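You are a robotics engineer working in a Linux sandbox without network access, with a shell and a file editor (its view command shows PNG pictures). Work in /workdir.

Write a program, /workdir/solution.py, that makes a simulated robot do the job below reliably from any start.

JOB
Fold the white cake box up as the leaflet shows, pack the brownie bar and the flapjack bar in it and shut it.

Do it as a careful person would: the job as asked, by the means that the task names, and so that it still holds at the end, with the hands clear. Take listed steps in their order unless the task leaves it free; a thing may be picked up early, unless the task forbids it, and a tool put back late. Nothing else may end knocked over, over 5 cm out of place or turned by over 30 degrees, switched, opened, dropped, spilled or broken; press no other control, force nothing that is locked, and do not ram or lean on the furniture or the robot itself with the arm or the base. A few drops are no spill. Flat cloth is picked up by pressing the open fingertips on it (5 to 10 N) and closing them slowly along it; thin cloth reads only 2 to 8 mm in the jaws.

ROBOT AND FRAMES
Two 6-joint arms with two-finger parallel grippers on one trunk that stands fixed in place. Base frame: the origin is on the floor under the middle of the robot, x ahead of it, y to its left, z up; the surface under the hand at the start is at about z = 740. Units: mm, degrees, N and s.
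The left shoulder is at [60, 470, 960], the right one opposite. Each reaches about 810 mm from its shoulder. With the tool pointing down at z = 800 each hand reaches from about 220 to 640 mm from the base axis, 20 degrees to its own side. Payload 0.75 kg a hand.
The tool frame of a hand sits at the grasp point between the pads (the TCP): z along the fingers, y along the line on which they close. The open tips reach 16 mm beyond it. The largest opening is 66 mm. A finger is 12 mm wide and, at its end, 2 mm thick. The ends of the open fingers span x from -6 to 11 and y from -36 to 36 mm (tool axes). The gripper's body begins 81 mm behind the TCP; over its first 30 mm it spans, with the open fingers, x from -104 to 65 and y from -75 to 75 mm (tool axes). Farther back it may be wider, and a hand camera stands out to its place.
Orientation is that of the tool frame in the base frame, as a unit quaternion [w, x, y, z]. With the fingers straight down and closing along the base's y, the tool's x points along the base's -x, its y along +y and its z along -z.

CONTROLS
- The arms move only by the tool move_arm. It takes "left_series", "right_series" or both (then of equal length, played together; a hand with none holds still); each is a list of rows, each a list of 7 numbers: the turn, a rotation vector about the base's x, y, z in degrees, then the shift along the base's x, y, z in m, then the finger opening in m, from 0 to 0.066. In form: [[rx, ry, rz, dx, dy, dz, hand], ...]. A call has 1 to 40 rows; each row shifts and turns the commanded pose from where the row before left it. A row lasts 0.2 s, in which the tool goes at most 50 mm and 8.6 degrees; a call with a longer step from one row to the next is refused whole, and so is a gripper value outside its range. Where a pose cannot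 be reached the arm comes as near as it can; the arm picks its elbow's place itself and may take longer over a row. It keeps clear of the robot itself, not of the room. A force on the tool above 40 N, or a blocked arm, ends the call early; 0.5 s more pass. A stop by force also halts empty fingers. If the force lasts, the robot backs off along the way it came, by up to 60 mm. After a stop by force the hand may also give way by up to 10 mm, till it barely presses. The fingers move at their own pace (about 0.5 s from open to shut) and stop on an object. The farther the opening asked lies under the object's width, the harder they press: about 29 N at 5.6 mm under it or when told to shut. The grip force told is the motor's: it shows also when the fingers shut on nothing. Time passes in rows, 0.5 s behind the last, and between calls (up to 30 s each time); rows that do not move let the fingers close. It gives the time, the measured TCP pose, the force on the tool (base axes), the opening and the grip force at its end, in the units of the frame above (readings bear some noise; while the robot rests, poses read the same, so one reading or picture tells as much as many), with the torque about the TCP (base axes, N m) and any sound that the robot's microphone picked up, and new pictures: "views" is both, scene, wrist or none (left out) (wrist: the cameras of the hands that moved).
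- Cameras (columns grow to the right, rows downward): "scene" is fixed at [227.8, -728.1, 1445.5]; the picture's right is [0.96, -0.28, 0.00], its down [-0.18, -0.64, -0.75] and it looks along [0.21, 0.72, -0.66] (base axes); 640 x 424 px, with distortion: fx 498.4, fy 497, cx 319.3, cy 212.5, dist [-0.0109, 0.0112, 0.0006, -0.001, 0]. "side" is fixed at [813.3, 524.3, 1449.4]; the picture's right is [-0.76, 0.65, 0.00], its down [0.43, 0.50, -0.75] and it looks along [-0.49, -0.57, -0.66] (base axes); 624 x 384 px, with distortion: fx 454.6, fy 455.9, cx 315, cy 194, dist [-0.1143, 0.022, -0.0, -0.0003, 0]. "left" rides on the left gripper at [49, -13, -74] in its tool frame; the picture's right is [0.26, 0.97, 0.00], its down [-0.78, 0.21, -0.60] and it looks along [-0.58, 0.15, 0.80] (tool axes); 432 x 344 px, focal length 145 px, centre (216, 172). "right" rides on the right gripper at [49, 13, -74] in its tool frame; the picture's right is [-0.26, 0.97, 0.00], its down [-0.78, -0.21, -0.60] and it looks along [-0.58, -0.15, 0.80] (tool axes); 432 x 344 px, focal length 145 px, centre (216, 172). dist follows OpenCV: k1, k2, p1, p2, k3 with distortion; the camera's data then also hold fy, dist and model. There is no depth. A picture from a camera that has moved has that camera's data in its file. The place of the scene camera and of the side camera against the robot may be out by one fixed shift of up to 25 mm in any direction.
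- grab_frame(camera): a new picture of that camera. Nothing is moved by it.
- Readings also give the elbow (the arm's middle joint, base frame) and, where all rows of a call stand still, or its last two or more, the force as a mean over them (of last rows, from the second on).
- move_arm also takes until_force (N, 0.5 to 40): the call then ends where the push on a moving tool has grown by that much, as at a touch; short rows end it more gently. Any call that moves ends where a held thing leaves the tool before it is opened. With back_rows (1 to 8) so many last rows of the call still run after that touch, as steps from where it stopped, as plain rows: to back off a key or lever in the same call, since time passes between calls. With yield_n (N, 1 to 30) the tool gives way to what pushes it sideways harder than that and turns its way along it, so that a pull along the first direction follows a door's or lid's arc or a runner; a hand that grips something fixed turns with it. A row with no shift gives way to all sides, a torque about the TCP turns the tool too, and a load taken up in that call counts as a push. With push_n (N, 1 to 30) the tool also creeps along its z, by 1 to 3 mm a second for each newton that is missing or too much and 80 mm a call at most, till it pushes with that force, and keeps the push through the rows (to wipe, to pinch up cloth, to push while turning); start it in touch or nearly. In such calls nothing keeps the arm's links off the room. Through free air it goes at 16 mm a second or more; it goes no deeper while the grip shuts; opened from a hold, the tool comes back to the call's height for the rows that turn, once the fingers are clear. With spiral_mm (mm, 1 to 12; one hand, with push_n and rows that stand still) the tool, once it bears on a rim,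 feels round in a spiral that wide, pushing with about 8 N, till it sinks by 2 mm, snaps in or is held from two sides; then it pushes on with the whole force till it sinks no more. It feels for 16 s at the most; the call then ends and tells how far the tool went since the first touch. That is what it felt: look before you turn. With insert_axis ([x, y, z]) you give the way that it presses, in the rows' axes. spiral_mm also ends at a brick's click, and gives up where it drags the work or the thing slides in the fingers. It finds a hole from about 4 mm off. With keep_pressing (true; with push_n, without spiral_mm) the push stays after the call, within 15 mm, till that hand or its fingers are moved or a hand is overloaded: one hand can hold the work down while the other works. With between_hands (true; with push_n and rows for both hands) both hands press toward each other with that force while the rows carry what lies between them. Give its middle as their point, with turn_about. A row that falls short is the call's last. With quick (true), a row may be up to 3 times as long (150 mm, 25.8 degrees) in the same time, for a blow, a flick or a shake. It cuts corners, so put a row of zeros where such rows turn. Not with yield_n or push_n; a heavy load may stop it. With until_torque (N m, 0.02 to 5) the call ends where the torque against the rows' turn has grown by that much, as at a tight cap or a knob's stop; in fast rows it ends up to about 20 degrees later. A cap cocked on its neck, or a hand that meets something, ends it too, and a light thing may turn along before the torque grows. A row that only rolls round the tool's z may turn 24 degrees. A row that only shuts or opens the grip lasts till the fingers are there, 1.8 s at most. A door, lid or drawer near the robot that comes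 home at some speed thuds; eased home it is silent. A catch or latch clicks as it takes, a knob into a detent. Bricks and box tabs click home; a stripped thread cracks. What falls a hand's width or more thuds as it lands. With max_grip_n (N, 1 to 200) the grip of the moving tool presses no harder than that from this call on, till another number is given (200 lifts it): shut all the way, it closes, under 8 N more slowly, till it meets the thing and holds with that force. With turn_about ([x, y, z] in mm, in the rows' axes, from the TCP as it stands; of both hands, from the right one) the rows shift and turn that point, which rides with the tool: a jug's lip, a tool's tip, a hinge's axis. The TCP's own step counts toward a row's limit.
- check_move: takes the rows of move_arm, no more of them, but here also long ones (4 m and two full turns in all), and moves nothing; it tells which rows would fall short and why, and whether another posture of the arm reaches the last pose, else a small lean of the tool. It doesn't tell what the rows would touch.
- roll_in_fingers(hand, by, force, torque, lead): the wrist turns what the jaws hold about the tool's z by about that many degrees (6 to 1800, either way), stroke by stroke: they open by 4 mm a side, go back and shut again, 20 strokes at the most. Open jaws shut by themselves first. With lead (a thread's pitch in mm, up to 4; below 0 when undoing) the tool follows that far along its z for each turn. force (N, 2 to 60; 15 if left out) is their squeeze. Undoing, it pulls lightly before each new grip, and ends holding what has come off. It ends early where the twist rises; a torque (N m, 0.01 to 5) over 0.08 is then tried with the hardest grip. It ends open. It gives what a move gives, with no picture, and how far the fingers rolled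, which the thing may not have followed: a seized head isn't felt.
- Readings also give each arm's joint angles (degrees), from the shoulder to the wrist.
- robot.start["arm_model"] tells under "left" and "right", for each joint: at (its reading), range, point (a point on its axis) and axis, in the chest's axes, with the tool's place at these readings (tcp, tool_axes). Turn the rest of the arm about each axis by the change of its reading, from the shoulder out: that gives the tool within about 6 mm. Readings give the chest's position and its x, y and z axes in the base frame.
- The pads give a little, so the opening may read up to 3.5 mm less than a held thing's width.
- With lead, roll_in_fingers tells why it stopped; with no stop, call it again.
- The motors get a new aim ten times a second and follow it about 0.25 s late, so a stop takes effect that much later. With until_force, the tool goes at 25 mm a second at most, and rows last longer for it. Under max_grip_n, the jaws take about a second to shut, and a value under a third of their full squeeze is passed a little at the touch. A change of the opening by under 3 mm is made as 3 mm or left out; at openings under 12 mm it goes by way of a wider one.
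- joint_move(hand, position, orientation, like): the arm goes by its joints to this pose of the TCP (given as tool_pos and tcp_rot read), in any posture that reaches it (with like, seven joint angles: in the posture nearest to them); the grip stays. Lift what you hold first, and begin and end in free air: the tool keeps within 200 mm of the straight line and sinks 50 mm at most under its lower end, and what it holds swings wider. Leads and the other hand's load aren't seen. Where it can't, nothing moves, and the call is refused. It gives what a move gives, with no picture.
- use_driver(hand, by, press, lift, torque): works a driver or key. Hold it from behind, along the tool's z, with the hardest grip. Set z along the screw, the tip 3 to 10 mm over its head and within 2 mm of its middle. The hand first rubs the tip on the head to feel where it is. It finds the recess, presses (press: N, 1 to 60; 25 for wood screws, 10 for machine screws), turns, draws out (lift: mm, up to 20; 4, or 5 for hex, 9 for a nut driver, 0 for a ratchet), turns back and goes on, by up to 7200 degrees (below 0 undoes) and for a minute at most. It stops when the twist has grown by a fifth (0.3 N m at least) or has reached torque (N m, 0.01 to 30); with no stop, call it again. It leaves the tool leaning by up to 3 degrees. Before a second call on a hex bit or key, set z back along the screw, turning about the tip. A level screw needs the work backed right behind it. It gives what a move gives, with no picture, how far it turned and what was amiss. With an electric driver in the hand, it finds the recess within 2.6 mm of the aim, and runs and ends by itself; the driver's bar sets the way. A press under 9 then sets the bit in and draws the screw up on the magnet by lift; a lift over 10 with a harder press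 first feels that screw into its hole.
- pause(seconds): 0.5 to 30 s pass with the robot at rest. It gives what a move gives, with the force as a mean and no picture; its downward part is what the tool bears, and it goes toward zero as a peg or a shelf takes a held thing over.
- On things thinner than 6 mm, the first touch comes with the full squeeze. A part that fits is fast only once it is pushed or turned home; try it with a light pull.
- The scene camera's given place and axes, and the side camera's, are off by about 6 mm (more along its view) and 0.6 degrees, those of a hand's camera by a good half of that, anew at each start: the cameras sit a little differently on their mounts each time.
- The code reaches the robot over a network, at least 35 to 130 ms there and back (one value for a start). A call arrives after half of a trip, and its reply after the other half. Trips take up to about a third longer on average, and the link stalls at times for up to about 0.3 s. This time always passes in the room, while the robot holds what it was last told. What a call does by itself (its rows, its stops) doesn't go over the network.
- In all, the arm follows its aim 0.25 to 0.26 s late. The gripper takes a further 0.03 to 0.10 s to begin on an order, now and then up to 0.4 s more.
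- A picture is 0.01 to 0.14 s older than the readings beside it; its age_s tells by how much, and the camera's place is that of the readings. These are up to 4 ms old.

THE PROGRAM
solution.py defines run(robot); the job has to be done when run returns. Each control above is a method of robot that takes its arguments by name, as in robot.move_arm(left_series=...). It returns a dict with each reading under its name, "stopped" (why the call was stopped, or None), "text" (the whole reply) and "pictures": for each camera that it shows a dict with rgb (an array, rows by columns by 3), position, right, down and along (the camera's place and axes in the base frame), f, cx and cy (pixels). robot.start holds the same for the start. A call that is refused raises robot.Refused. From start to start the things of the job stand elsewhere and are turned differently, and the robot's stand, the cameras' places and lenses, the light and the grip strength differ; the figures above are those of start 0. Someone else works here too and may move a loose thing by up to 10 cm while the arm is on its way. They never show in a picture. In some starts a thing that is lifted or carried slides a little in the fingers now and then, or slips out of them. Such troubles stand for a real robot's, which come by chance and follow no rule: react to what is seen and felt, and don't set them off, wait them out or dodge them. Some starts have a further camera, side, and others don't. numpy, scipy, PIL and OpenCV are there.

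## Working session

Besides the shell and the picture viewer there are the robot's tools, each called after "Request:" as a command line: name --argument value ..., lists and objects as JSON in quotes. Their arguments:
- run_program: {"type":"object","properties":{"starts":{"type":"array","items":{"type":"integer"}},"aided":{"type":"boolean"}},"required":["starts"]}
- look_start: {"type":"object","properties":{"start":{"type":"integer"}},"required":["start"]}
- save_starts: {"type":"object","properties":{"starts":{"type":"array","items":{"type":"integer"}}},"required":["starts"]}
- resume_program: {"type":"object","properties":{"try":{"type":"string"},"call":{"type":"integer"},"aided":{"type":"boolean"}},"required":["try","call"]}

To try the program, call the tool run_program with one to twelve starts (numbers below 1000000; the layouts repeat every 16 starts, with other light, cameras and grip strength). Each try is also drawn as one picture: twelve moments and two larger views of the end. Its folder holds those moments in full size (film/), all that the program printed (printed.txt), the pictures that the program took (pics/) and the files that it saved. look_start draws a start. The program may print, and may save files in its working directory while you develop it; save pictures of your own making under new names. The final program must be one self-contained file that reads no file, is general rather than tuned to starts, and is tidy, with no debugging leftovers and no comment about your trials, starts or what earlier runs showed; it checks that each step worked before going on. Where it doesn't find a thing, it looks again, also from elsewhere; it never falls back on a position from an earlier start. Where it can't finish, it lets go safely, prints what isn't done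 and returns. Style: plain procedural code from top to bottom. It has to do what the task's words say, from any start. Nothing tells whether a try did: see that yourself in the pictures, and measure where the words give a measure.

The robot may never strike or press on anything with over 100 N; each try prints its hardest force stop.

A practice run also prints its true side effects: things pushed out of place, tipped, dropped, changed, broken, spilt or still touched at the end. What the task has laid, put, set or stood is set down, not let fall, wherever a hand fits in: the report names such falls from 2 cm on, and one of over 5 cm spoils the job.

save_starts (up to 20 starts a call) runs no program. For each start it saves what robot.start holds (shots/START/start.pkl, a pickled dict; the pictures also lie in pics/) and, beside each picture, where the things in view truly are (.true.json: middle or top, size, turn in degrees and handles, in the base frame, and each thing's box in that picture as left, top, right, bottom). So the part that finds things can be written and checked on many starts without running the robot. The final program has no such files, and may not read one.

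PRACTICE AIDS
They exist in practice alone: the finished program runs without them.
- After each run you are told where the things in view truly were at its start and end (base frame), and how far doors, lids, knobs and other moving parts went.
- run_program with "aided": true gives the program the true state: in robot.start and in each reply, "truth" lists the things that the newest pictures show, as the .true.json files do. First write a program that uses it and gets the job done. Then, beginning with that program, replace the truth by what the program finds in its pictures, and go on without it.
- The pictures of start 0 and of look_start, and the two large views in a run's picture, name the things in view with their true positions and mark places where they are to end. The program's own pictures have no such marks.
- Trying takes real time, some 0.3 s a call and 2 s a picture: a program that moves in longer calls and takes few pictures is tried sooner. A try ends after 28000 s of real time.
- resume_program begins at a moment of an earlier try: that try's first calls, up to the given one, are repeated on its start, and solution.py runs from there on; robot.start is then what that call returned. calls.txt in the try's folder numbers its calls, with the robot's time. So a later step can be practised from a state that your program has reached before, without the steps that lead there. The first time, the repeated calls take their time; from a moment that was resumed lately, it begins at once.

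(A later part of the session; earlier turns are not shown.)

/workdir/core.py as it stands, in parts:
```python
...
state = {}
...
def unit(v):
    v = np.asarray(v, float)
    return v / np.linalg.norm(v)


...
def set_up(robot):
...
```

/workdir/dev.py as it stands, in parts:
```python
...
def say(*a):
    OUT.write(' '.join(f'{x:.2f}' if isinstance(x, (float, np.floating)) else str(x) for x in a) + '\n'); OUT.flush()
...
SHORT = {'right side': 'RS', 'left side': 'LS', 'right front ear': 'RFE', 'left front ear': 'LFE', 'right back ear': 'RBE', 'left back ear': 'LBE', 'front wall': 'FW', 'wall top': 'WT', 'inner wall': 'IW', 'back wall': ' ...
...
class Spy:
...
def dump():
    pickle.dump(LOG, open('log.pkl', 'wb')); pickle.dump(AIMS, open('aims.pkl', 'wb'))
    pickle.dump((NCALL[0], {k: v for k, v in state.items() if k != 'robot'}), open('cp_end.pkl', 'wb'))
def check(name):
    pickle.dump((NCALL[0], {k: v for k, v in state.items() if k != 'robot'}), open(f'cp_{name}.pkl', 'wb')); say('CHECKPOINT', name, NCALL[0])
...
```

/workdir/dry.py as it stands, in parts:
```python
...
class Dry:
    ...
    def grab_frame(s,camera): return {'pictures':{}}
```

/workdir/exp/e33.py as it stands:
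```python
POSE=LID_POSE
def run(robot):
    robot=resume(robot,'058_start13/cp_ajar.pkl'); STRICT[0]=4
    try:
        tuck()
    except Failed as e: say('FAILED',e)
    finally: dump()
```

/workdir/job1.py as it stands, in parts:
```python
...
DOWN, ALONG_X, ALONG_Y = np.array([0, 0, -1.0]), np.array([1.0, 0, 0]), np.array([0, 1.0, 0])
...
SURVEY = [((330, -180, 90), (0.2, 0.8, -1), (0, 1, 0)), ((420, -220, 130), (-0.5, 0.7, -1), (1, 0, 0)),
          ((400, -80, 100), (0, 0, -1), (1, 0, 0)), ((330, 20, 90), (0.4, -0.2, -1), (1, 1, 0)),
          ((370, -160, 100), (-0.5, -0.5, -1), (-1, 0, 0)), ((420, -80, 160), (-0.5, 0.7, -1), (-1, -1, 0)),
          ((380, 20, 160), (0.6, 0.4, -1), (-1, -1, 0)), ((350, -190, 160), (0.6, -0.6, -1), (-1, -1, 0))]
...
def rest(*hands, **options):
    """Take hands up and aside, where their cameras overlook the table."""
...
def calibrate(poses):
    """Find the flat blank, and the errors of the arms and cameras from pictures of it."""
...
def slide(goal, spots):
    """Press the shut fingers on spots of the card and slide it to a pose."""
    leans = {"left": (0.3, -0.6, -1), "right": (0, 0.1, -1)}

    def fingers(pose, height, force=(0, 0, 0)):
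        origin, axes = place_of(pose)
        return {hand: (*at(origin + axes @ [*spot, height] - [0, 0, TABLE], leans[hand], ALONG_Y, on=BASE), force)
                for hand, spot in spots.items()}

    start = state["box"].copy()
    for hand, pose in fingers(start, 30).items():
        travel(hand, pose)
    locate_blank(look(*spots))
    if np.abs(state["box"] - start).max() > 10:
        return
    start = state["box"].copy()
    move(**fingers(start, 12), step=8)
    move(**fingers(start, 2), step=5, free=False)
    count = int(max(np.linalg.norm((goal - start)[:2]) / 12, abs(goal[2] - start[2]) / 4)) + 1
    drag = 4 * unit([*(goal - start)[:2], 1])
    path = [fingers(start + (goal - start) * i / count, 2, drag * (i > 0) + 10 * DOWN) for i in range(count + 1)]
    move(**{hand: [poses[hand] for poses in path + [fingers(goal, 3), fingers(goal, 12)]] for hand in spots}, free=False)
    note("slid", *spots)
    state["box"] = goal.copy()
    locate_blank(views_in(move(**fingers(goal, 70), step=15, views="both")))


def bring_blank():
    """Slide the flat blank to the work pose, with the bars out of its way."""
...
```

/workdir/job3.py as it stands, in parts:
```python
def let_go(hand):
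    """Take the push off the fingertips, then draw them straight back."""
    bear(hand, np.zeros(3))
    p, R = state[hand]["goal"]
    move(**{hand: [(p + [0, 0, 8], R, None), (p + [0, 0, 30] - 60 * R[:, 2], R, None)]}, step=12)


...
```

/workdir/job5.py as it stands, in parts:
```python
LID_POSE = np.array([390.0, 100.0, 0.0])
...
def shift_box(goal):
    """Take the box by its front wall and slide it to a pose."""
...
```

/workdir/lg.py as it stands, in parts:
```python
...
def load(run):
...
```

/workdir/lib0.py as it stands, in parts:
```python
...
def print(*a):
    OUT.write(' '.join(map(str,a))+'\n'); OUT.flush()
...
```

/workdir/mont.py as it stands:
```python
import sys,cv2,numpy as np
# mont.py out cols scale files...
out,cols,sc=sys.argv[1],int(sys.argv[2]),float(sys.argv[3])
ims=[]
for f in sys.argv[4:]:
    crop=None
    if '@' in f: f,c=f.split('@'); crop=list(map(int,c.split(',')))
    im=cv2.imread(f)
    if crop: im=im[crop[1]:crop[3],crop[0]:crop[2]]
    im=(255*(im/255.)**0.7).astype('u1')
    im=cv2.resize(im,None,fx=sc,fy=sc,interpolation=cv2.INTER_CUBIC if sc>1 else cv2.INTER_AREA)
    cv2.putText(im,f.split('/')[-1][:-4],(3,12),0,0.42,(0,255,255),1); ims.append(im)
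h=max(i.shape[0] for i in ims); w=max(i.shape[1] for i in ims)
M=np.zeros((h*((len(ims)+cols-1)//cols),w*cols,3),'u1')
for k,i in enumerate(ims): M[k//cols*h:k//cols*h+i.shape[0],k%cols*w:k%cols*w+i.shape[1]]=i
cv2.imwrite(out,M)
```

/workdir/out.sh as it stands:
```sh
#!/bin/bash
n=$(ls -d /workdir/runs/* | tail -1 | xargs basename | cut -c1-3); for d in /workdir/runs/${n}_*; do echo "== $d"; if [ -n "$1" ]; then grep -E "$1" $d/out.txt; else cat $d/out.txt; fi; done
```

View /workdir/runs/059_start13/film.png

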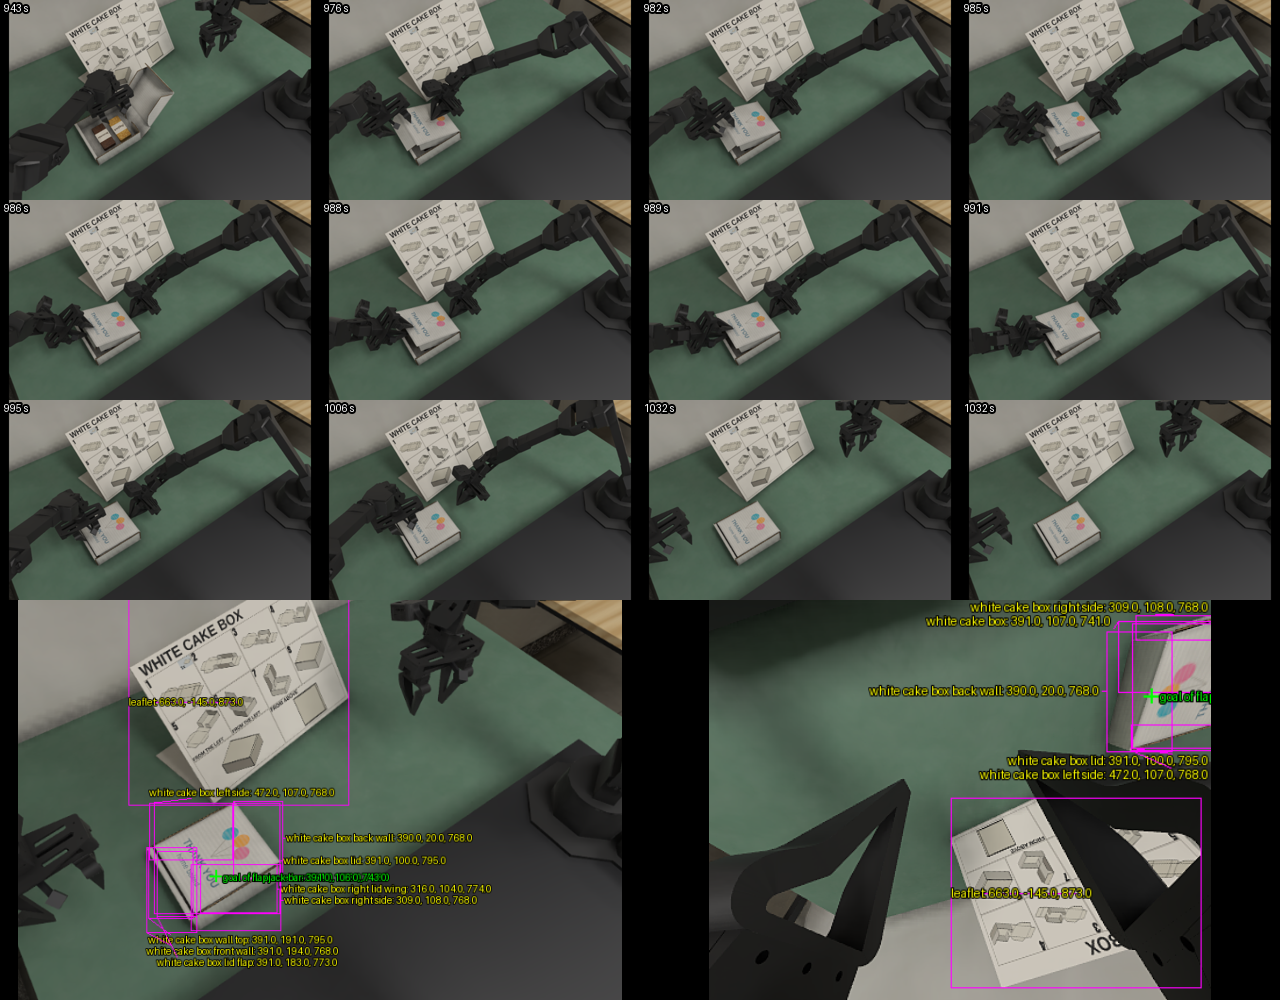

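```bash
cd /workdir && python3 - <<'E'
s=open('job1.py').read()
s=s.replace("drag = 4 * unit(","drag = 7 * unit(").replace("drag * (i > 0) + 10 * DOWN","drag * (i > 0) + 17 * DOWN")
open('job1.py','w').write(s)
open('exp/full.py','w').write('''def stages():
    def prepare(): calibrate(SURVEY[::2]); bring_blank(); calibrate(SURVEY)
    def shifted():
        state['folds'].update(front=90,top=90,inner=90)
        let_go('right'); rest('right'); shift_box(LID_POSE); rest('left')
    return [('cal',prepare),('sides',raise_sides),('ears',fold_ears),('front',fold_front),('shifted',shifted),('loose',loosen_lid),('laid',raise_back),('flaps',fold_flaps),('stood',stand_lid),('packed',pack),('shut',shut)]
def go(after=None,last=None):
    S=stages(); names=[n for n,_ in S]
    try:
        for n,f in S[names.index(after)+1 if after else 0:names.index(last)+1 if last else None]:
            f(); state['robot'].grab_frame(camera='scene'); say('STAGE',n,' '.join(f"{s}={TRUTH[k]['now']:.0f}" for k,s in SHORT.items() if k in TRUTH and abs(TRUTH[k]['now'])>1)); check(n)
    except Failed as e: say('FAILED',e)
    finally: dump()
''')
open('exp/e34.py','w').write('''def run(robot):
    robot=Spy(robot); set_up(robot); STRICT[0]=6; go()
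''')
E
cat > b.sh <<'E'
#!/bin/bash
cd /workdir; ./mk.sh core.py vis.py job[0-9].py dev.py exp/full.py exp/$1.py
E
./b.sh e34; cat mk.sh
```

```text
#!/bin/bash
cat "$@" > /workdir/solution.py; python3 -m py_compile /workdir/solution.py
```

Request:
run_program --starts '[0,1,2,4]' --aided true

```text
start 0: the program ran to its end; ended at 960 s after 453 calls; force stops 0; side effects: none; picture: runs/060_start0/film.png
truly, at the start (base frame, mm): white cake box middle [415.0, -58.0, 741.0], turned -161.0 degrees; brownie bar middle [340.0, 301.0, 749.0], turned -92.0 degrees; white cake box inside top [415.0, -60.0, 743.0], turned -161.0 degrees; flapjack bar middle [527.0, 154.0, 749.0], turned -102.0 degrees; white cake box right side middle [312.0, -94.0, 741.0], turned to -0.0 degrees (shut 90.0, open 0.0); white cake box right back ear middle [349.0, -200.0, 741.0], turned to 0.0 degrees (shut 90.0, open 0.0); white cake box back wall middle [452.0, -165.0, 741.0], turned to -0.0 degrees (shut 90.0, open 0.0); white cake box right front ear middle [276.0, 13.0, 741.0], turned to -0.0 degrees (shut 90.0, open 0.0); white cake box front wall middle [378.0, 49.0, 741.0], turned to -0.0 degrees (shut 90.0, open 0.0); white cake box inner wall middle [358.0, 105.0, 741.0], turned to -0.0 degrees (shut 90.0, open 0.0); white cake box wall top middle [368.0, 77.0, 741.0], turned to -0.0 degrees (shut 90.0, open 0.0); white cake box left side middle [517.0, -23.0, 741.0], turned to -0.0 degrees (shut 90.0, open 0.0); white cake box right lid wing middle [396.0, -303.0, 741.0], turned to 0.0 degrees (shut 90.0, open 0.0); white cake box left back ear middle [553.0, -130.0, 741.0], turned to 0.0 degrees (shut 90.0, open 0.0); white cake box left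 front ear middle [480.0, 83.0, 741.0], turned to -0.0 degrees (shut 90.0, open 0.0); white cake box lid middle [487.0, -268.0, 741.0], turned to 0.0 degrees (shut 90.0, open 0.0)
truly, at the end (base frame, mm): white cake box middle [401.0, 104.0, 741.0], turned 179.0 degrees; brownie bar middle [395.0, 126.0, 752.0], turned -91.0 degrees; white cake box inside top [401.0, 103.0, 743.0], turned 179.0 degrees; flapjack bar middle [397.0, 63.0, 752.0], turned -92.0 degrees; white cake box wall top middle [402.0, 188.0, 794.0], turned to 93.6 degrees (shut 90.0, open 0.0); white cake box right front ear middle [350.0, 188.0, 768.0], turned to 89.6 degrees (shut 90.0, open 0.0); white cake box front wall middle [402.0, 191.0, 768.0], turned to 89.5 degrees (shut 90.0, open 0.0); white cake box lid flap middle [402.0, 180.0, 774.0], turned to 87.9 degrees (shut 90.0, open 0.0); white cake box inner wall middle [402.0, 184.0, 768.0], turned to 85.6 degrees (shut 90.0, open 0.0); white cake box left front ear middle [455.0, 187.0, 768.0], turned to 89.6 degrees (shut 90.0, open 0.0); white cake box lid middle [401.0, 97.0, 795.0], turned to 91.7 degrees (shut 90.0, open 0.0); white cake box right lid wing middle [326.0, 102.0, 775.0], turned to 94.1 degrees (shut 90.0, open 0.0); white cake box right side middle [320.0, 106.0, 768.0], turned to 90.1 degrees (shut 90.0, open 0.0); white cake box left lid wing middle [474.0, 100.0, 775.0], turned to 100.5 degrees (shut 90.0, open 0.0); white cake box left side middle [483.0, 103.0, 768.0], turned to 90.0 degrees (shut 90.0, open 0.0); white cake box right back ear middle [348.0, 22.0, 768.0], turned to 89.5 degrees (shut 90.0, open 0.0)
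truly, parts that move: white cake box right side turns from 90 (shut) to 0 (open) degrees: -0 at the start, -0 to 156.1 on the way, 90.1 at the end; white cake box right back ear turns from 90 (shut) to 0 (open) degrees: 0 at the start, -63 to 150.3 on the way, 89.5 at the end; white cake box back wall turns from 90 (shut) to 0 (open) degrees: -0 at the start, -0.8 to 90.5 on the way, 87.6 at the end; white cake box right front ear turns from 90 (shut) to 0 (open) degrees: -0 at the start, -63 to 154.3 on the way, 89.6 at the end; white cake box front wall turns from 90 (shut) to 0 (open) degrees: -0 at the start, -0.1 to 90.5 on the way, 89.5 at the end; white cake box inner wall turns from 90 (shut) to 0 (open) degrees: -0 at the start, -0 to 110.6 on the way, 85.6 at the end; white cake box wall top turns from 90 (shut) to 0 (open) degrees: -0 at the start, -0 to 97.9 on the way, 93.6 at the end; white cake box left side turns from 90 (shut) to 0 (open) degrees: -0 at the start, -0 to 158.5 on the way, 90 at the end

start 1: the program ran to its end; ended at 206 s after 111 calls; force stops 0; side effects: none; picture: runs/060_start1/film.png
truly, at the start (base frame, mm): white cake box middle [371.0, -75.0, 741.0], turned -154.0 degrees; brownie bar middle [486.0, 333.0, 749.0], turned 47.0 degrees; white cake box inside top [372.0, -77.0, 743.0], turned -154.0 degrees; flapjack bar middle [413.0, 185.0, 749.0], turned 79.0 degrees; white cake box left front ear middle [419.0, 73.0, 741.0], turned to -0.0 degrees (shut 90.0, open 0.0); white cake box inner wall middle [296.0, 80.0, 741.0], turned to -0.0 degrees (shut 90.0, open 0.0); white cake box wall top middle [309.0, 53.0, 741.0], turned to -0.0 degrees (shut 90.0, open 0.0); white cake box front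 wall middle [322.0, 27.0, 741.0], turned to -0.0 degrees (shut 90.0, open 0.0); white cake box right side middle [274.0, -122.0, 741.0], turned to -0.0 degrees (shut 90.0, open 0.0); white cake box right front ear middle [225.0, -21.0, 741.0], turned to -0.0 degrees (shut 90.0, open 0.0); white cake box right back ear middle [323.0, -224.0, 741.0], turned to 0.0 degrees (shut 90.0, open 0.0); white cake box left side middle [468.0, -28.0, 741.0], turned to -0.0 degrees (shut 90.0, open 0.0); white cake box back wall middle [420.0, -177.0, 741.0], turned to -0.0 degrees (shut 90.0, open 0.0); white cake box left back ear middle [517.0, -130.0, 741.0], turned to 0.0 degrees (shut 90.0, open 0.0); white cake box right lid wing middle [381.0, -320.0, 741.0], turned to 0.0 degrees (shut 90.0, open 0.0); white cake box lid middle [467.0, -275.0, 741.0], turned to 0.0 degrees (shut 90.0, open 0.0)
truly, at the end (base frame, mm): white cake box middle [383.0, -101.0, 742.0], turned -177.0 degrees; brownie bar middle [486.0, 333.0, 749.0], turned 47.0 degrees; white cake box inside top [383.0, -103.0, 743.0], turned -177.0 degrees; flapjack bar middle [328.0, 287.0, 749.0], turned 90.0 degrees; white cake box lid middle [394.0, -322.0, 741.0], turned to 0.0 degrees (shut 90.0, open 0.0); white cake box front wall middle [377.0, 12.0, 742.0], turned to 0.0 degrees (shut 90.0, open 0.0); white cake box back wall middle [388.0, -214.0, 742.0], turned to -0.0 degrees (shut 90.0, open 0.0); white cake box wall top middle [376.0, 42.0, 742.0], turned to -0.0 degrees (shut 90.0, open 0.0); white cake box right lid wing middle [296.0, -330.0, 742.0], turned to 0.1 degrees (shut 90.0, open 0.0); white cake box left lid wing middle [491.0, -321.0, 742.0], turned to 0.1 degrees (shut 90.0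, open 0.0); white cake box inner wall middle [374.0, 71.0, 742.0], turned to -0.0 degrees (shut 90.0, open 0.0); white cake box left front ear middle [485.0, 17.0, 742.0], turned to 0.0 degrees (shut 90.0, open 0.0); white cake box left side middle [491.0, -96.0, 742.0], turned to 0.0 degrees (shut 90.0, open 0.0); white cake box right front ear middle [269.0, 6.0, 742.0], turned to 0.0 degrees (shut 90.0, open 0.0); white cake box right back ear middle [280.0, -219.0, 742.0], turned to 0.0 degrees (shut 90.0, open 0.0); white cake box right side middle [275.0, -106.0, 742.0], turned to 0.0 degrees (shut 90.0, open 0.0)
truly, parts that move: white cake box left front ear turns from 90 (shut) to 0 (open) degrees: -0 at the start, -0 to -0 on the way, 0 at the end; white cake box inner wall turns from 90 (shut) to 0 (open) degrees: -0 at the start, -0 to -0 on the way, -0 at the end; white cake box wall top turns from 90 (shut) to 0 (open) degrees: -0 at the start, -0 to -0 on the way, -0 at the end; white cake box front wall turns from 90 (shut) to 0 (open) degrees: -0 at the start, -0 to -0 on the way, 0 at the end; white cake box right side turns from 90 (shut) to 0 (open) degrees: -0 at the start, -0 to -0 on the way, 0 at the end; white cake box right front ear turns from 90 (shut) to 0 (open) degrees: -0 at the start, -0 to -0 on the way, 0 at the end; white cake box right back ear turns from 90 (shut) to 0 (open) degrees: 0 at the start, 0 to 0 on the way, 0 at the end; white cake box left side turns from 90 (shut) to 0 (open) degrees: -0 at the start, -0 to -0 on the way, 0 at the end

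start 2: the program ran to its end; ended at 564 s after 270 calls; force stops 1, the hardest at 47 N; side effects: cake box is still touched; picture: runs/060_start2/film.png
truly, at the start (base frame, mm): white cake box middle [419.0, -128.0, 741.0], turned -157.0 degrees; brownie bar middle [305.0, 115.0, 749.0], turned -108.0 degrees; white cake box inside top [419.0, -130.0, 743.0], turned -157.0 degrees; flapjack bar middle [523.0, 226.0, 749.0], turned -178.0 degrees; white cake box right side middle [319.0, -171.0, 741.0], turned to -0.0 degrees (shut 90.0, open 0.0); white cake box right back ear middle [363.0, -274.0, 741.0], turned to 0.0 degrees (shut 90.0, open 0.0); white cake box back wall middle [463.0, -233.0, 741.0], turned to -0.0 degrees (shut 90.0, open 0.0); white cake box right front ear middle [275.0, -67.0, 741.0], turned to -0.0 degrees (shut 90.0, open 0.0); white cake box front wall middle [374.0, -24.0, 741.0], turned to -0.0 degrees (shut 90.0, open 0.0); white cake box left side middle [518.0, -86.0, 741.0], turned to -0.0 degrees (shut 90.0, open 0.0); white cake box wall top middle [362.0, 3.0, 741.0], turned to -0.0 degrees (shut 90.0, open 0.0); white cake box left back ear middle [562.0, -189.0, 741.0], turned to 0.0 degrees (shut 90.0, open 0.0); white cake box right lid wing middle [417.0, -373.0, 741.0], turned to 0.0 degrees (shut 90.0, open 0.0); white cake box lid middle [506.0, -332.0, 741.0], turned to 0.0 degrees (shut 90.0, open 0.0); white cake box inner wall middle [351.0, 30.0, 741.0], turned to -0.0 degrees (shut 90.0, open 0.0); white cake box left front ear middle [474.0, 18.0, 741.0], turned to -0.0 degrees (shut 90.0, open 0.0)
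truly, at the end (base frame, mm): white cake box middle [385.0, -24.0, 741.0], turned -177.0 degrees; brownie bar middle [323.0, 293.0, 749.0], turned -89.0 degrees; white cake box inside top [385.0, -26.0, 743.0], turned -177.0 degrees; flapjack bar middle [475.0, 295.0, 749.0], turned -89.0 degrees; white cake box left back ear middle [441.0, -105.0, 768.0], turned to 88.3 degrees (shut 90.0, open 0.0); white cake box right back ear middle [338.0, -113.0, 768.0], turned to 84.4 degrees (shut 90.0, open 0.0); white cake box back wall middle [391.0, -137.0, 741.0], turned to -0.0 degrees (shut 90.0, open 0.0); white cake box right side middle [304.0, -28.0, 768.0], turned to 90.6 degrees (shut 90.0, open 0.0); white cake box left side middle [467.0, -20.0, 768.0], turned to 90.2 degrees (shut 90.0, open 0.0); white cake box inner wall middle [377.0, 148.0, 745.0], turned to 8.2 degrees (shut 90.0, open 0.0); white cake box left front ear middle [433.0, 62.0, 768.0], turned to 89.5 degrees (shut 90.0, open 0.0); white cake box right front ear middle [329.0, 58.0, 768.0], turned to 87.6 degrees (shut 90.0, open 0.0); white cake box wall top middle [378.0, 119.0, 742.0], turned to 0.3 degrees (shut 90.0, open 0.0); white cake box front wall middle [380.0, 89.0, 741.0], turned to -0.0 degrees (shut 90.0, open 0.0); white cake box lid middle [396.0, -245.0, 741.0], turned to 0.0 degrees (shut 90.0, open 0.0); white cake box right lid wing middle [299.0, -253.0, 742.0], turned to 0.1 degrees (shut 90.0, open 0.0)
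truly, parts that move: white cake box right side turns from 90 (shut) to 0 (open) degrees: -0 at the start, -0 to 155.2 on the way, 90.6 at the end; white cake box right back ear turns from 90 (shut) to 0 (open) degrees: 0 at the start, -60 to 149.5 on the way, 84.4 at the end; white cake box back wall turns from 90 (shut) to 0 (open) degrees: -0 at the start, -0.7 to 0.1 on the way, -0 at the end; white cake box right front ear turns from 90 (shut) to 0 (open) degrees: -0 at the start, -60.1 to 148.4 on the way, 87.6 at the end; white cake box front wall turns from 90 (shut) to 0 (open) degrees: -0 at the start, -0.1 to 0.1 on the way, -0 at the end; white cake box left side turns from 90 (shut) to 0 (open) degrees: -0 at the start, -0 to 158.7 on the way, 90.2 at the end; white cake box wall top turns from 90 (shut) to 0 (open) degrees: -0 at the start, -0 to 9.9 on the way, 0.3 at the end; white cake box left back ear turns from 90 (shut) to 0 (open) degrees: 0 at the start, -71.1 to 150.1 on the way, 88.3 at the end

start 4: the program ran to its end; ended at 222 s after 123 calls; force stops 0; side effects: none; picture: runs/060_start4/film.png
truly, at the start (base frame, mm): white cake box middle [449.0, -41.0, 741.0], turned 150.0 degrees; brownie bar middle [270.0, 239.0, 749.0], turned -120.0 degrees; white cake box inside top [449.0, -42.0, 743.0], turned 150.0 degrees; flapjack bar middle [476.0, 199.0, 749.0], turned 111.0 degrees; white cake box right back ear middle [300.0, -84.0, 741.0], turned to 0.0 degrees (shut 90.0, open 0.0); white cake box back wall middle [393.0, -139.0, 741.0], turned to -0.0 degrees (shut 90.0, open 0.0); white cake box right lid wing middle [253.0, -187.0, 741.0], turned to 0.0 degrees (shut 90.0, open 0.0); white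 cake box lid middle [339.0, -232.0, 741.0], turned to 0.0 degrees (shut 90.0, open 0.0); white cake box right side middle [356.0, 13.0, 741.0], turned to -0.0 degrees (shut 90.0, open 0.0); white cake box right front ear middle [412.0, 111.0, 741.0], turned to -0.0 degrees (shut 90.0, open 0.0); white cake box left back ear middle [487.0, -192.0, 741.0], turned to 0.0 degrees (shut 90.0, open 0.0); white cake box inner wall middle [535.0, 109.0, 741.0], turned to -0.0 degrees (shut 90.0, open 0.0); white cake box left lid wing middle [422.0, -284.0, 741.0], turned to 0.0 degrees (shut 90.0, open 0.0); white cake box wall top middle [521.0, 84.0, 741.0], turned to -0.0 degrees (shut 90.0, open 0.0); white cake box left side middle [543.0, -94.0, 741.0], turned to -0.0 degrees (shut 90.0, open 0.0); white cake box front wall middle [506.0, 58.0, 741.0], turned to -0.0 degrees (shut 90.0, open 0.0)
truly, at the end (base frame, mm): white cake box middle [397.0, -104.0, 742.0], turned 175.0 degrees; brownie bar middle [336.0, 285.0, 749.0], turned -90.0 degrees; white cake box inside top [396.0, -106.0, 743.0], turned 175.0 degrees; flapjack bar middle [484.0, 284.0, 749.0], turned 90.0 degrees; white cake box lid middle [378.0, -325.0, 741.0], turned to -0.0 degrees (shut 90.0, open 0.0); white cake box front wall middle [406.0, 9.0, 742.0], turned to 0.0 degrees (shut 90.0, open 0.0); white cake box back wall middle [387.0, -217.0, 741.0], turned to -0.0 degrees (shut 90.0, open 0.0); white cake box wall top middle [408.0, 38.0, 742.0], turned to 0.0 degrees (shut 90.0, open 0.0); white cake box left lid wing middle [475.0, -336.0, 742.0], turned to 0.1 degrees (shut 90.0, open 0.0); white cake box right front ear middle [298.0, 17.0, 742.0], turned to 0.0 degrees (shut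 90.0, open 0.0); white cake box inner wall middle [411.0, 68.0, 742.0], turned to 0.0 degrees (shut 90.0, open 0.0); white cake box right side middle [289.0, -95.0, 742.0], turned to 0.0 degrees (shut 90.0, open 0.0); white cake box left back ear middle [495.0, -225.0, 742.0], turned to 0.0 degrees (shut 90.0, open 0.0); white cake box right lid wing middle [281.0, -320.0, 742.0], turned to 0.1 degrees (shut 90.0, open 0.0); white cake box left front ear middle [514.0, -1.0, 742.0], turned to 0.0 degrees (shut 90.0, open 0.0); white cake box left side middle [504.0, -113.0, 742.0], turned to 0.0 degrees (shut 90.0, open 0.0)
truly, parts that move: white cake box right back ear turns from 90 (shut) to 0 (open) degrees: 0 at the start, 0 to 0 on the way, 0 at the end; white cake box back wall turns from 90 (shut) to 0 (open) degrees: -0 at the start, -0 to -0 on the way, -0 at the end; white cake box right lid wing turns from 90 (shut) to 0 (open) degrees: 0 at the start, 0 to 0.1 on the way, 0.1 at the end; white cake box lid turns from 90 (shut) to 0 (open) degrees: 0 at the start, 0 to 0 on the way, -0 at the end; white cake box right side turns from 90 (shut) to 0 (open) degrees: -0 at the start, -0 to -0 on the way, 0 at the end; white cake box right front ear turns from 90 (shut) to 0 (open) degrees: -0 at the start, -0 to -0 on the way, 0 at the end; white cake box left back ear turns from 90 (shut) to 0 (open) degrees: 0 at the start, 0 to 0 on the way, 0 at the end; white cake box inner wall turns from 90 (shut) to 0 (open) degrees: -0 at the start, -0 to -0 on the way, 0 at the end
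```

```bash
cd /workdir && ./out.sh 'STAGE|STOP|FAILED|TEXT' | cut -c1-150
```

```text
== /workdir/runs/060_start0
STAGE cal 
STAGE sides RS=92 LS=94 RFE=-34 LFE=-37 RBE=-34 LBE=-37
STAGE ears RS=89 LS=89 RFE=91 LFE=89 RBE=87 LBE=87
  TEXT 261 heard: click, click
STAGE front RS=90 LS=90 RFE=90 LFE=90 RBE=87 LBE=87 FW=90 WT=90 IW=89
STAGE shifted RS=90 LS=90 RFE=90 LFE=90 RBE=87 LBE=87 FW=90 WT=90 IW=90
STAGE loose RS=90 LS=90 RFE=90 LFE=90 RBE=87 LBE=87 FW=90 WT=90 IW=90 RW=10 LW=18 LF=9
STAGE laid RS=90 LS=90 RFE=90 LFE=90 RBE=89 LBE=88 FW=90 WT=90 IW=90 BW=2 RW=10 LW=18 LF=11
STAGE flaps RS=90 LS=90 RFE=90 LFE=90 RBE=89 LBE=88 FW=90 WT=90 IW=90 BW=2 RW=94 LW=101 LF=70
STAGE stood RS=90 LS=90 RFE=90 LFE=90 RBE=89 LBE=87 FW=90 WT=89 IW=90 BW=40 LID=9 RW=94 LW=101 LF=70
STAGE packed RS=90 LS=90 RFE=90 LFE=90 RBE=89 LBE=88 FW=90 WT=89 IW=90 BW=40 LID=9 RW=94 LW=101 LF=70
STAGE shut RS=90 LS=90 RFE=90 LFE=90 RBE=90 LBE=90 FW=90 WT=94 IW=86 BW=88 LID=92 RW=94 LW=100 LF=88
== /workdir/runs/060_start1
FAILED the flat box doesn't slide to where both hands reach it
== /workdir/runs/060_start2
STAGE cal 
STAGE sides RS=92 LS=94 RFE=-32 LFE=-38 RBE=-32 LBE=-38
STAGE ears RS=90 LS=89 RFE=88 LFE=90 RBE=84 LBE=88
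  STOP 266 stopped in row 4 (left hand): the force on the tool passed its limit at 47 N (the readings
FAILED FW only -0.0
== /workdir/runs/060_start4
FAILED the flat box doesn't slide to where both hands reach it
```

```bash
cd /workdir && grep -E "slid|blank" runs/060_start1/out.txt runs/060_start4/out.txt runs/060_start0/out.txt -h | cut -c1-230; echo; tail -14 runs/060_start2/out.txt | cut -c1-230; echo; grep -A12 "CHECKPOINT ears" runs/060_start0/out.txt | cut -c1-200
```

```text
#28 blank [ 15.2 -26.8 -26. ] dbox [-3.8 -1.8 -0. ] 
#35 slid L tip=[24.9 13.8 13.1] miss=[ 1.3 -0.4  1.1] F=[  3. -16.  -9.] w=0 R tip=[ -73.1 -191.6   15.6] miss=[4.1 0.9 3.6] F=[-2. -0. -9.] w=0 
#43 blank [ -0.8   0.4 -12.3] dbox [-3.8 -2.6 -0.3] 
#50 slid L tip=[11.9 49.8 13. ] miss=[1.6 0.7 1. ] F=[  6. -15.  -8.] w=0 R tip=[ -34.1 -175.4   13.5] miss=[5.  0.2 1.5] F=[ 7.  1. -9.] w=0 
#55 blank [ 1.4  2.4 -9.8] dbox [-3.6 -1.6  0.2] 
#65 slid L tip=[ 8.3 50.8 13.2] miss=[-1.8 -0.4  1.2] F=[  7. -10.  -9.] w=0 R tip=[ -28.6 -175.6   12.2] miss=[ 0.4 -0.2  0.2] F=[10.  2. -9.] w=0 
#70 blank [-1.6  1.  -7.4] dbox [-3.6 -2.  -0.4] 
#80 slid L tip=[ 4.9 52.7 11.9] miss=[-0.   2.2 -0.1] F=[  6. -10.  -8.] w=0 R tip=[ -25.6 -177.3   10.2] miss=[-0.9  0.3 -1.8] F=[ 1. -1. -9.] w=0 
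#85 blank [-2.1  2.2 -5.6] dbox [-4.1 -1.8 -0.6] 
#95 slid L tip=[ 5.3 53.9 15.7] miss=[2.5 1.6 3.7] F=[ 5. -9. -8.] w=0 R tip=[ -17.1 -174.4   13.6] miss=[2.5 2.2 1.6] F=[ 5.  3. -9.] w=0 
#100 blank [ 4.  -1.1 -3.2] dbox [-4.  -2.1 -0.2] 
#110 slid L tip=[ 0.9 52.5 10.1] miss=[-5.5  3.9 -1.9] F=[-0. -0. -7.] w=0 R tip=[  -2.  -178.2   13.2] miss=[4.6 2.8 1.2] F=[ 8.  3. -8.] w=0 
FAILED the flat box doesn't slide to where both hands reach it
#37 blank [-55.8 -62.3  29.9] dbox [ 3.2 -3.3 -0.1] 
#47 slid L tip=[-44.4 -35.5  11.9] miss=[-2.1  2.8 -0.1] F=[12. -6. -9.] w=0 R tip=[  73.4 -234.    12.8] miss=[0.9 3.6 0.8] F=[-1. -2. -9.] w=0 
#52 blank [-11.8  -8.6   9.9] dbox [ 3.2 -2.6 -0.1] 
#62 slid L tip=[-19.1  38.7  13. ] miss=[-0.4  0.4  1. ] F=[ 10. -10.  -9.] w=0 R tip=[  21.8 -185.4   12.6] miss=[0.7 2.8 0.6] F=[-0.  1. -8.] w=0 
#67 blank [-5.6 -1.6  6.1] dbox [ 3.4 -2.6  0.1] 
#77 slid L tip=[-11.   48.8  13.7] miss=[-0.2  1.7  1.7] F=[ 10. -11.  -9.] w=0 R tip=[  13.8 -180.7   12. ] miss=[-0.2  0.9 -0. ] F=[-1. -1. -8.] w=0 
#82 blank [-4.4 -0.5  5.5] dbox [ 3.6 -2.5  0.5] 
#92 slid L tip=[-9.  51.6 10.1] miss=[ 0.1  3.1 -1.9] F=[  7.  -8. -10.] w=0 R tip=[  12.6 -181.3   11. ] miss=[-0.6 -0.8 -1. ] F=[ 1.  2. -9.] w=0 
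#97 blank [-3.8  0.6  5.2] dbox [ 3.2 -2.4  0.2] 
#107 slid L tip=[-8.6 52.6 11.5] miss=[-0.2  2.9 -0.5] F=[ 11. -11.  -9.] w=0 R tip=[  13.7 -179.4   11.3] miss=[ 1.  -0.1 -0.7] F=[ 2.  2. -9.] w=0 
#112 blank [-3.4  1.6  4.9] dbox [ 3.6 -2.4 -0.1] 
#122 slid L tip=[-8.3 53.8 10.4] miss=[-0.2  2.7 -1.6] F=[ 10. -12. -10.] w=0 R tip=[  11.5 -177.7   11.5] miss=[-0.5  0.4 -0.5] F=[ 2.  2. -9.] w=0 
FAILED the flat box doesn't slide to where both hands reach it
#28 blank [-19.3 -41.5 -18.8] dbox [5.7 0.5 0.2] 
#38 slid L tip=[-15.5  16.2  10.9] miss=[ 0.2  2.  -1.1] F=[  6. -17. -10.] w=0 R tip=[ -87.  -203.    13.9] miss=[2.7 0.6 1.9] F=[  1.  -1. -10.] w=0 
#43 blank [-1.8 -1.9 -5.7] dbox [5.2 0.1 0.3] 
#53 slid L tip=[ 3.6 50.2 11. ] miss=[ 0.8  2.1 -1. ] F=[ 10. -17.  -9.] w=0 R tip=[ -17.2 -180.8   12.7] miss=[ 2.9 -0.1  0.7] F=[  1.  -1. -10.] w=0 
#58 blank [ 1.6  0.6 -3.6] dbox [5.6 0.6 0.4] 
#68 slid L tip=[ 1.6 52.2 10.6] miss=[-2.8  2.3 -1.4] F=[ 11. -16. -10.] w=0 R tip=[ -10.3 -181.7   11.4] miss=[-0.6 -2.  -0.6] F=[ 10.   4. -10.] w=0 
#73 blank [ 1.7  1.  -2.6] dbox [5.7 0.  0.4] 

STAGE ears RS=90 LS=89 RFE=88 LFE=90 RBE=84 LBE=88
CHECKPOINT ears 248
#251 located [137  36   3] [389.6 -27.7   2.6] RS=91 LS=90 RFE=88 LFE=88 RBE=88 LBE=88 | true dbox [-4.6  3.7  0.4] 
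#257 pinned L tip=[  0.6 174.1   1.3] miss=[0.6 1.3 0.6] F=[-0.  1. 23.] w=62 
#258 edge L tip=[  0.1 170.6   1.6] miss=[0.1 0.3 0.8] F=[ 2.  3. 27.] w=55 
#259 tipped L tip=[  0.5 164.8  18.2] miss=[ 0.5 -0.4  0.6] F=[-7. 11. 26.] w=53 dbox [-4.6  3.7  0.4] RFE=90 LFE=92 WT=10 IW=29
#261 off L tip=[  0.4 172.4  67.3] miss=[ 0.4 -1.2 -1.6] F=[ 12. -16.  -4.] w=66 dbox [-4.6  3.7  0.4] LS=90 RFE=88 LFE=90 WT=0 IW=8
#264 located [118  12   3] [389.4 -27.5   2.6] RS=91 LS=90 RFE=88 LFE=88 RBE=88 LBE=88 | true dbox [-4.4  3.5  0.4] 
  STOP 266 stopped in row 4 (left hand): the force on the tool passed its limit at 47 N (the readings
#266 under L tip=[  3.4 187.9  19.2] miss=[0. 0. 0.] F=[ 2.  0. -2.] w=52 dbox [-4.4  3.5  0.4] 
#267 up L tip=[  4.  135.5  85.6] miss=[ 4.  -1.7  9.4] F=[-0.  1. -8.] w=52 dbox [-4.4  3.5  0.4] 
#268 up L tip=[  3.2  59.7 114.3] miss=[ 3.2 -0.9  8.2] F=[-8.  9.  2.] w=52 dbox [-4.4  3.5  0.4] 
#270 free L tip=[  1.  192.3 115.7] miss=[ 1.  -1.   7.4] F=[10. -7. -7.] w=52 dbox [-4.4  3.5  0.4] 
FAILED FW only -0.0

CHECKPOINT ears 211
#214 located [144  29   1] [386.1 -24.7   2.4] RS=81 LS=92 RFE=88 LFE=88 RBE=88 LBE=88 | true dbox [ 4.9  0.7 -0.4] 
#220 pinned L tip=[ -0.2 173.1   1.3] miss=[-0.2  0.3  0.6] F=[  9. -10.  24.] w=62 
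#221 edge L tip=[ -0.5 170.5   1.4] miss=[-0.5  0.2  0.6] F=[ 2.  1. 25.] w=55 
#222 tipped L tip=[ -0.6 165.   18.3] miss=[-0.6 -0.2  0.8] F=[-12.  20.  24.] w=53 dbox [ 4.9 -0.3 -0.4] LFE=92 WT=10 IW=29
#224 off L tip=[ -0.4 172.9  68.1] miss=[-0.4 -0.7 -0.8] F=[ 11. -18.  -4.] w=66 dbox [ 4.9 -0.3 -0.4] LFE=89 WT=0 IW=9
#227 located [143  12   1] [385.9 -24.7   2.3] RS=81 LS=92 RFE=88 LFE=88 RBE=88 LBE=88 | true dbox [ 5.1 -0.3 -0.3] 
#229 under L tip=[ -0.3 173.8  27.9] miss=[-0.3  5.4 -2.5] F=[-2.  4. -9.] w=52 dbox [ 5.1 -0.3 -0.3] FW=2 IW=11
#230 up L tip=[ -0.1 143.2  72. ] miss=[-0.1  5.9 -4.3] F=[-2.  6. -8.] w=52 dbox [ 5.1 -0.3 -0.3] FW=24 WT=10 IW=21
#231 up L tip=[  1.   64.6 107.5] miss=[1.  3.9 1.4] F=[-10.  13.   4.] w=52 dbox [ 5.1 -0.3 -0.3] FW=85 WT=7 IW=17
#233 free L tip=[ -0.8 194.9 106.1] miss=[-0.8  1.6 -2.2] F=[10. -8. -7.] w=52 dbox [ 5.1 -0.3 -0.3] FW=46 WT=1 IW=11
CHECKPOINT raised 233
#235 upright L tip=[ -0.3 114.5  74.6] miss=[-0.3  1.2 -0.1] F=[-9.  9.  6.] w=55 dbox [ 5.1 -0.3 -0.3] FW=81 WT=3 IW=12
```

```bash
cd /workdir && cat lg.py; python3 - <<'E'
import pickle,numpy as np
np.set_printoptions(precision=1,suppress=True)
L=pickle.load(open('runs/060_start2/log.pkl','rb'))
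for n,r,q,b in L:
    if n==266: print(r['text'][:700]); print([k for k in r['pictures']])
E
ls runs/060_start2/pics | tail -22 | grep png | tr '\n' ' '; grep -E "pinned|edge|tipped|off|over|free" runs/060_start0/out.txt | tail -22 | cut -c1-170
```

```text
# offline access to a run's log:  exec(open('lg.py').read()); V=load('018_start13')
import pickle,sys
exec(open('/workdir/core.py').read()+open('/workdir/vis.py').read()+open('/workdir/job1.py').read())
np.set_printoptions(precision=1,suppress=True,linewidth=250)
SHORT = {'right side': 'RS', 'left side': 'LS', 'right front ear': 'RFE', 'left front ear': 'LFE', 'right back ear': 'RBE', 'left back ear': 'LBE', 'front wall': 'FW', 'wall top': 'WT', 'inner wall': 'IW', 'back wall': 'BW', 'lid': 'LID', 'right lid wing': 'RW', 'left lid wing': 'LW', 'lid flap': 'LF'}
def truth(r):
    t = r.get('truth', [])
    if isinstance(t, dict): t = t['things']
    return {a['name'].replace('white cake box ', '').replace('white cake ', ''): a for a in t}
def load(run):
    state.clear(); state.update(pickle.load(open(f'/workdir/runs/{run}/cp_end.pkl','rb'))[1]); V={}
    for n,r,q,b in pickle.load(open(f'/workdir/runs/{run}/log.pkl','rb')):
        for h in HANDS: state[h]['q']=q[h]
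        t=truth(r); take_readings(r); q={h:state[h]['q'].copy() for h in HANDS}
        for v in views_in(r):
            v['truth']=t; v['est']=b; v['ang']={s:t[k]['now'] for k,s in SHORT.items() if k in t}; v['qs']=q
            if 'box' in t: v['box']=np.r_[t['box']['centre'][:2],(t['box']['yaw']+360)%360-180]
            V[n,v['name']]=v
    return V
def top(v,box,z=3,xr=(-150,150),yr=(-360,220),s=2.):
    X,Y=np.meshgrid(np.arange(*xr,1/s),np.arange(*yr,1/s),indexing='ij'); o,B=place_of(box)
    px=project(v,o+np.dstack([X,Y,np.full(X.shape,z)])@B.T).astype('f4')
    im=cv2.remap(v['rgb'],px[...,0],px[...,1],cv2.INTER_CUBIC).clip(0,255).astype('u1')[...,::-1].copy()
    for x in range(-200,201,20):
        i=int((x-xr[0])*s)
        if 0<=i<im.shape[0]: cv2.line(im,(0,i),(12,i),(0,255,255)); cv2.putText(im,str(x),(14,i+4),0,.35,(0,255,255))
    for y in range(-400,301,20):
        j=int((y-yr[0])*s)
        if 0<=j<im.shape[1]: cv2.line(im,(j,0),(j,12),(0,255,255)); cv2.putText(im,str(y),(j-10,24),0,.35,(0,255,255))
    return im
NAME = {'RS': ('side', -1), 'LS': ('side', 1), 'RFE': ('ear', -1, 1), 'LFE': ('ear', 1, 1), 'RBE': ('ear', -1, -1), 'LBE': ('ear', 1, -1), 'FW': 'front', 'WT': 'top', 'IW': 'inner', 'BW': 'back', 'LID': 'lid', 'RW': ('wing', -1), 'LW': ('wing', 1), 'LF': 'flap'}
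def est(): return ' '.join(f"{s}={state['folds'][n]:.0f}" for s, n in NAME.items() if n in state['folds'])
def draw(v,s=2):
    im=cv2.resize((255*(v['rgb']/255)**.7).astype('u1')[...,::-1].copy(),None,fx=s,fy=s)
    for n,(o,A) in folded(state['box'],state['folds']).items():
        for p in project(v,o+BORDERS[n][0]@A.T):
            if abs(p).max()<2000: cv2.circle(im,tuple(((p+.5)*s).astype(int).tolist()),1,(0,0,255),-1)
    return im
t: 552.1
left_tool_pos: [376.8, 165.5, 772.9]
left_tcp_rot: [-0.009, -0.017, 0.925, -0.379]
left_wrist_force: [1.8, 0.1, -2.5]
left_ft_torque: [0.38, -0.21, 0.37]
left_width: 51.5
left_grip_force: 0.1
left_joint angles: [27.3, 33.2, 0.0, 118.2, 84.4, 39.0, -44.8]
left_elbow: [250.1, 372.2, 1178.0]
right_tool_pos: [389.1, -60.8, 760.7]
right_tcp_rot: [-0.212, 0.65, 0.701, 0.206]
right_wrist_force: [-4.5, -2.7, 3.4]
right_ft_torque: [0.01, -0.31, -0.19]
right_width: 0.0
right_grip_force: 24.2
right_joint angles: [41.5, 41.5, 0.0, 95.6, 55.5, 32.5, 81.8]
right_elbow: [241.9, -308.7, 1144.9]
left joints allow a turn about the tool's z of: [130.0, -220.0]
chest position: [-0.5, 0.3, 960.1]
chest 
['scene', 'left']
285_scene.png 286_left.png 287_right.png 289_left.png 289_scene.png 290_left.png 290_scene.png 291_left.png 291_scene.png 293_left.png 293_scene.png #274 off L tip=[45.  81.2 70. ] miss=[-0.  -0.8  2. ] F=[ 1.  1. -7.] w=0 dbox [ 5.1 -0.3 -0.3] 
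#297 pinned R tip=[-100.2 -245.7    1. ] miss=[-1.  -0.7  0.2] F=[ 4.  5. 27.] w=57 
#298 edge R tip=[ -96.6 -245.7    1. ] miss=[ 0.1 -0.7  0.1] F=[ 0. -4. 23.] w=50 
#299 tipped R tip=[ -90.8 -245.6   15.7] miss=[ 0.1 -0.6 -1.6] F=[-7. -8. 19.] w=41 dbox [ 4.  -2.2  0.9] RW=10
#301 off R tip=[-106.3 -241.5   71.6] miss=[-3.7  3.5  1.7] F=[11. 11. -5.] w=66 dbox [ 5.  -0.2  0.9] 
#309 pinned R tip=[  99.4 -246.2    0.4] miss=[ 0.2 -1.2 -0.4] F=[13. 10. 29.] w=56 
#310 edge R tip=[  96.5 -246.3    0.9] miss=[-0.2 -1.3 -0.1] F=[15. 11. 19.] w=50 
#311 tipped R tip=[  89.7 -247.7   16.7] miss=[-1.1 -2.7 -0.5] F=[ 8.  9. 18.] w=44 dbox [ 4.5 -0.7 -0.6] LW=42
#313 off R tip=[ 102.3 -247.9   66.2] miss=[-0.3 -2.9 -3.8] F=[-11. -11.   2.] w=66 dbox [ 5.5 -1.7 -0.6] LW=18
#320 pinned R tip=[  -0.6 -325.6    0.4] miss=[-0.6 -0.6 -0.4] F=[ 8.  5. 27.] w=56 
#321 edge R tip=[  -1.5 -323.1    0.8] miss=[-1.5 -0.6 -0.1] F=[-3. -5. 19.] w=50 
#322 tipped R tip=[  -1.9 -318.    14.1] miss=[-1.9 -0.3 -1.6] F=[-4. -9. 20.] w=41 dbox [3.5 0.8 0.6] LF=9
#324 off R tip=[  -1.8 -327.6   67.9] miss=[-1.8  1.2 -1. ] F=[10. 11. -5.] w=66 dbox [3.5 2.8 0.6] 
#349 free R tip=[  -1.7 -361.6   63.5] miss=[-1.7 -0.7 -0.7] F=[10.  3. -9.] w=40 dbox [ 6.8 -1.6 -0.6] tilt 2 
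#357 over R tip=[ -11.5 -269.1   17.8] miss=[ 0.5 -1.1 -3.3] F=[-5. -3.  7.] w=66 dbox [ 5.8 -0.6 -0.6] tilt 2 RW=158
#358 free R tip=[ -77.5 -269.2   63.2] miss=[ 1.7 -1.2  0.1] F=[ 8. 10. -7.] w=66 dbox [ 5.8 -0.6 -0.6] tilt 2 RW=94
#365 over R tip=[   6.7 -268.7   12.4] miss=[-5.3 -0.7 -8.7] F=[2. 0. 5.] w=66 dbox [ 6.8 -0.6 -0.6] tilt 2 LW=169
#366 free R tip=[  78.5 -270.4   61.9] miss=[-0.7 -2.4 -1.3] F=[-14. -11.   1.] w=66 dbox [ 6.8 -0.6 -0.6] tilt 2 LW=101
#373 over R tip=[  -1.4 -275.6   40.6] miss=[-1.4  3.3 -1.2] F=[-6. -5.  4.] w=26 dbox [ 5.8 -0.6 -0.6] tilt 2 LF=120
#374 free R tip=[  -0.9 -326.8   67.1] miss=[-0.9  0.9  0.1] F=[ 9.  5. -9.] w=26 dbox [ 5.8 -0.6 -0.6] tilt 2 LF=70
#390 free R tip=[   1.9 -256.4   79. ] miss=[ 1.9  0.9 -1. ] F=[1. 1. 5.] w=0 dbox [10.8 -1.6  1.4] tilt 1 BW=41 LID=9
#436 over L tip=[  0.8  72.  131.7] miss=[0.8 0.6 0.7] F=[10. -8. -4.] w=57 R tip=[  2.3 -24.8  90.2] miss=[ 2.3 -1.6  4. ] F=[-8. -9.  5.] w=0 dbox [11.8  0.4  1.4] LID=
```

```bash
cd /workdir && python3 - <<'E'
import pickle,numpy as np
np.set_printoptions(precision=1,suppress=True)
L=pickle.load(open('runs/060_start2/log.pkl','rb'))
for n,r,q,b in L:
    if n==266: print(r['stopped']); print(r['text'][700:1100]); print(list(r.keys()))
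for run in ('060_start0','060_start2'):
  for n,r,q,b in pickle.load(open(f'runs/{run}/log.pkl','rb')):
    for h in ('left','right'):
        if h+'_width' in r and 38<r[h+'_width']<58 and r[h+'_tool_pos'][2]<775 and r[h+'_wrist_force'][2]>12: print(run,n,h,r[h+'_width'],r[h+'_grip_force'])
E
P=runs/060_start2/pics; python3 mont.py v/m.png 2 1.3 $P/286_left.png $P/289_left.png;  grep -E "pinned|edge|tipped|off R" runs/060_start[02]/out.txt -h | head -8 | cut -c1-170
```

```text
stopped in row 4 (left hand): the force on the tool passed its limit at 47 N (the readings are from after the stop); the commanded pose is now the measured one
axes: [[1.0, 0.0, 0.0005], [0.0, 1.0, -0.0002], [-0.0005, 0.0002, 1.0]]
stops so far: 1, the hardest at 47 N
stopped in row 4 (left hand): the force on the tool passed its limit at 47 N (the readings are from after the stop); the commanded pose is now the measured one
['stopped', 'text', 't', 'left_tool_pos', 'left_tcp_rot', 'left_wrist_force', 'left_ft_torque', 'left_width', 'left_grip_force', 'left_joint angles', 'left_elbow', 'right_tool_pos', 'right_tcp_rot', 'right_wrist_force', 'right_ft_torque', 'right_width', 'right_grip_force', 'right_joint angles', 'right_elbow', "left joints allow a turn about the tool's z of", 'chest position', 'chest axes', 'stops so far', 'stopped in row 4 (left hand)', 'truth', 'pictures']
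060_start0 98 right 52.5 5.0
060_start0 109 right 53.1 7.3
060_start0 222 left 53.2 10.8
060_start0 299 right 41.2 0.2
060_start0 311 right 43.6 5.5
060_start0 322 right 40.6 0.1
060_start2 147 right 54.2 10.4
#96 pinned R tip=[-107.9  -55.4    1. ] miss=[-0.2 -0.4  0.3] F=[ 2.  3. 30.] w=66 
#97 edge R tip=[-105.4  -55.3    1. ] miss=[-0.1 -0.3  0.3] F=[-5. -5. 25.] w=59 
#98 tipped R tip=[-99.2 -55.1  19.2] miss=[-0.7 -0.1 -0.6] F=[-9. -7. 22.] w=52 dbox [5.  0.3 0.4] RS=41
#100 off R tip=[-109.   -51.7   71.8] miss=[-2.1  3.3  1.9] F=[10. 11. -6.] w=64 dbox [7.  1.3 0.4] RS=17
#107 pinned R tip=[107.4 -56.2   0.4] miss=[-0.3 -1.2 -0.2] F=[19. 12. 26.] w=64 
#108 edge R tip=[104.  -57.5   0.5] miss=[-1.3 -2.5 -0.2] F=[22. 13. 18.] w=59 
#109 tipped R tip=[ 95.9 -58.1  19.6] miss=[-2.6 -3.1 -0.1] F=[10. 12. 18.] w=53 dbox [ 2.1 -0.7 -0.6] LS=44
#111 off R tip=[105.9 -57.5  69.3] miss=[-1.  -2.5 -0.7] F=[-14. -10.   1.] w=64 dbox [ 2.1 -1.7 -0.6] LS=17
```

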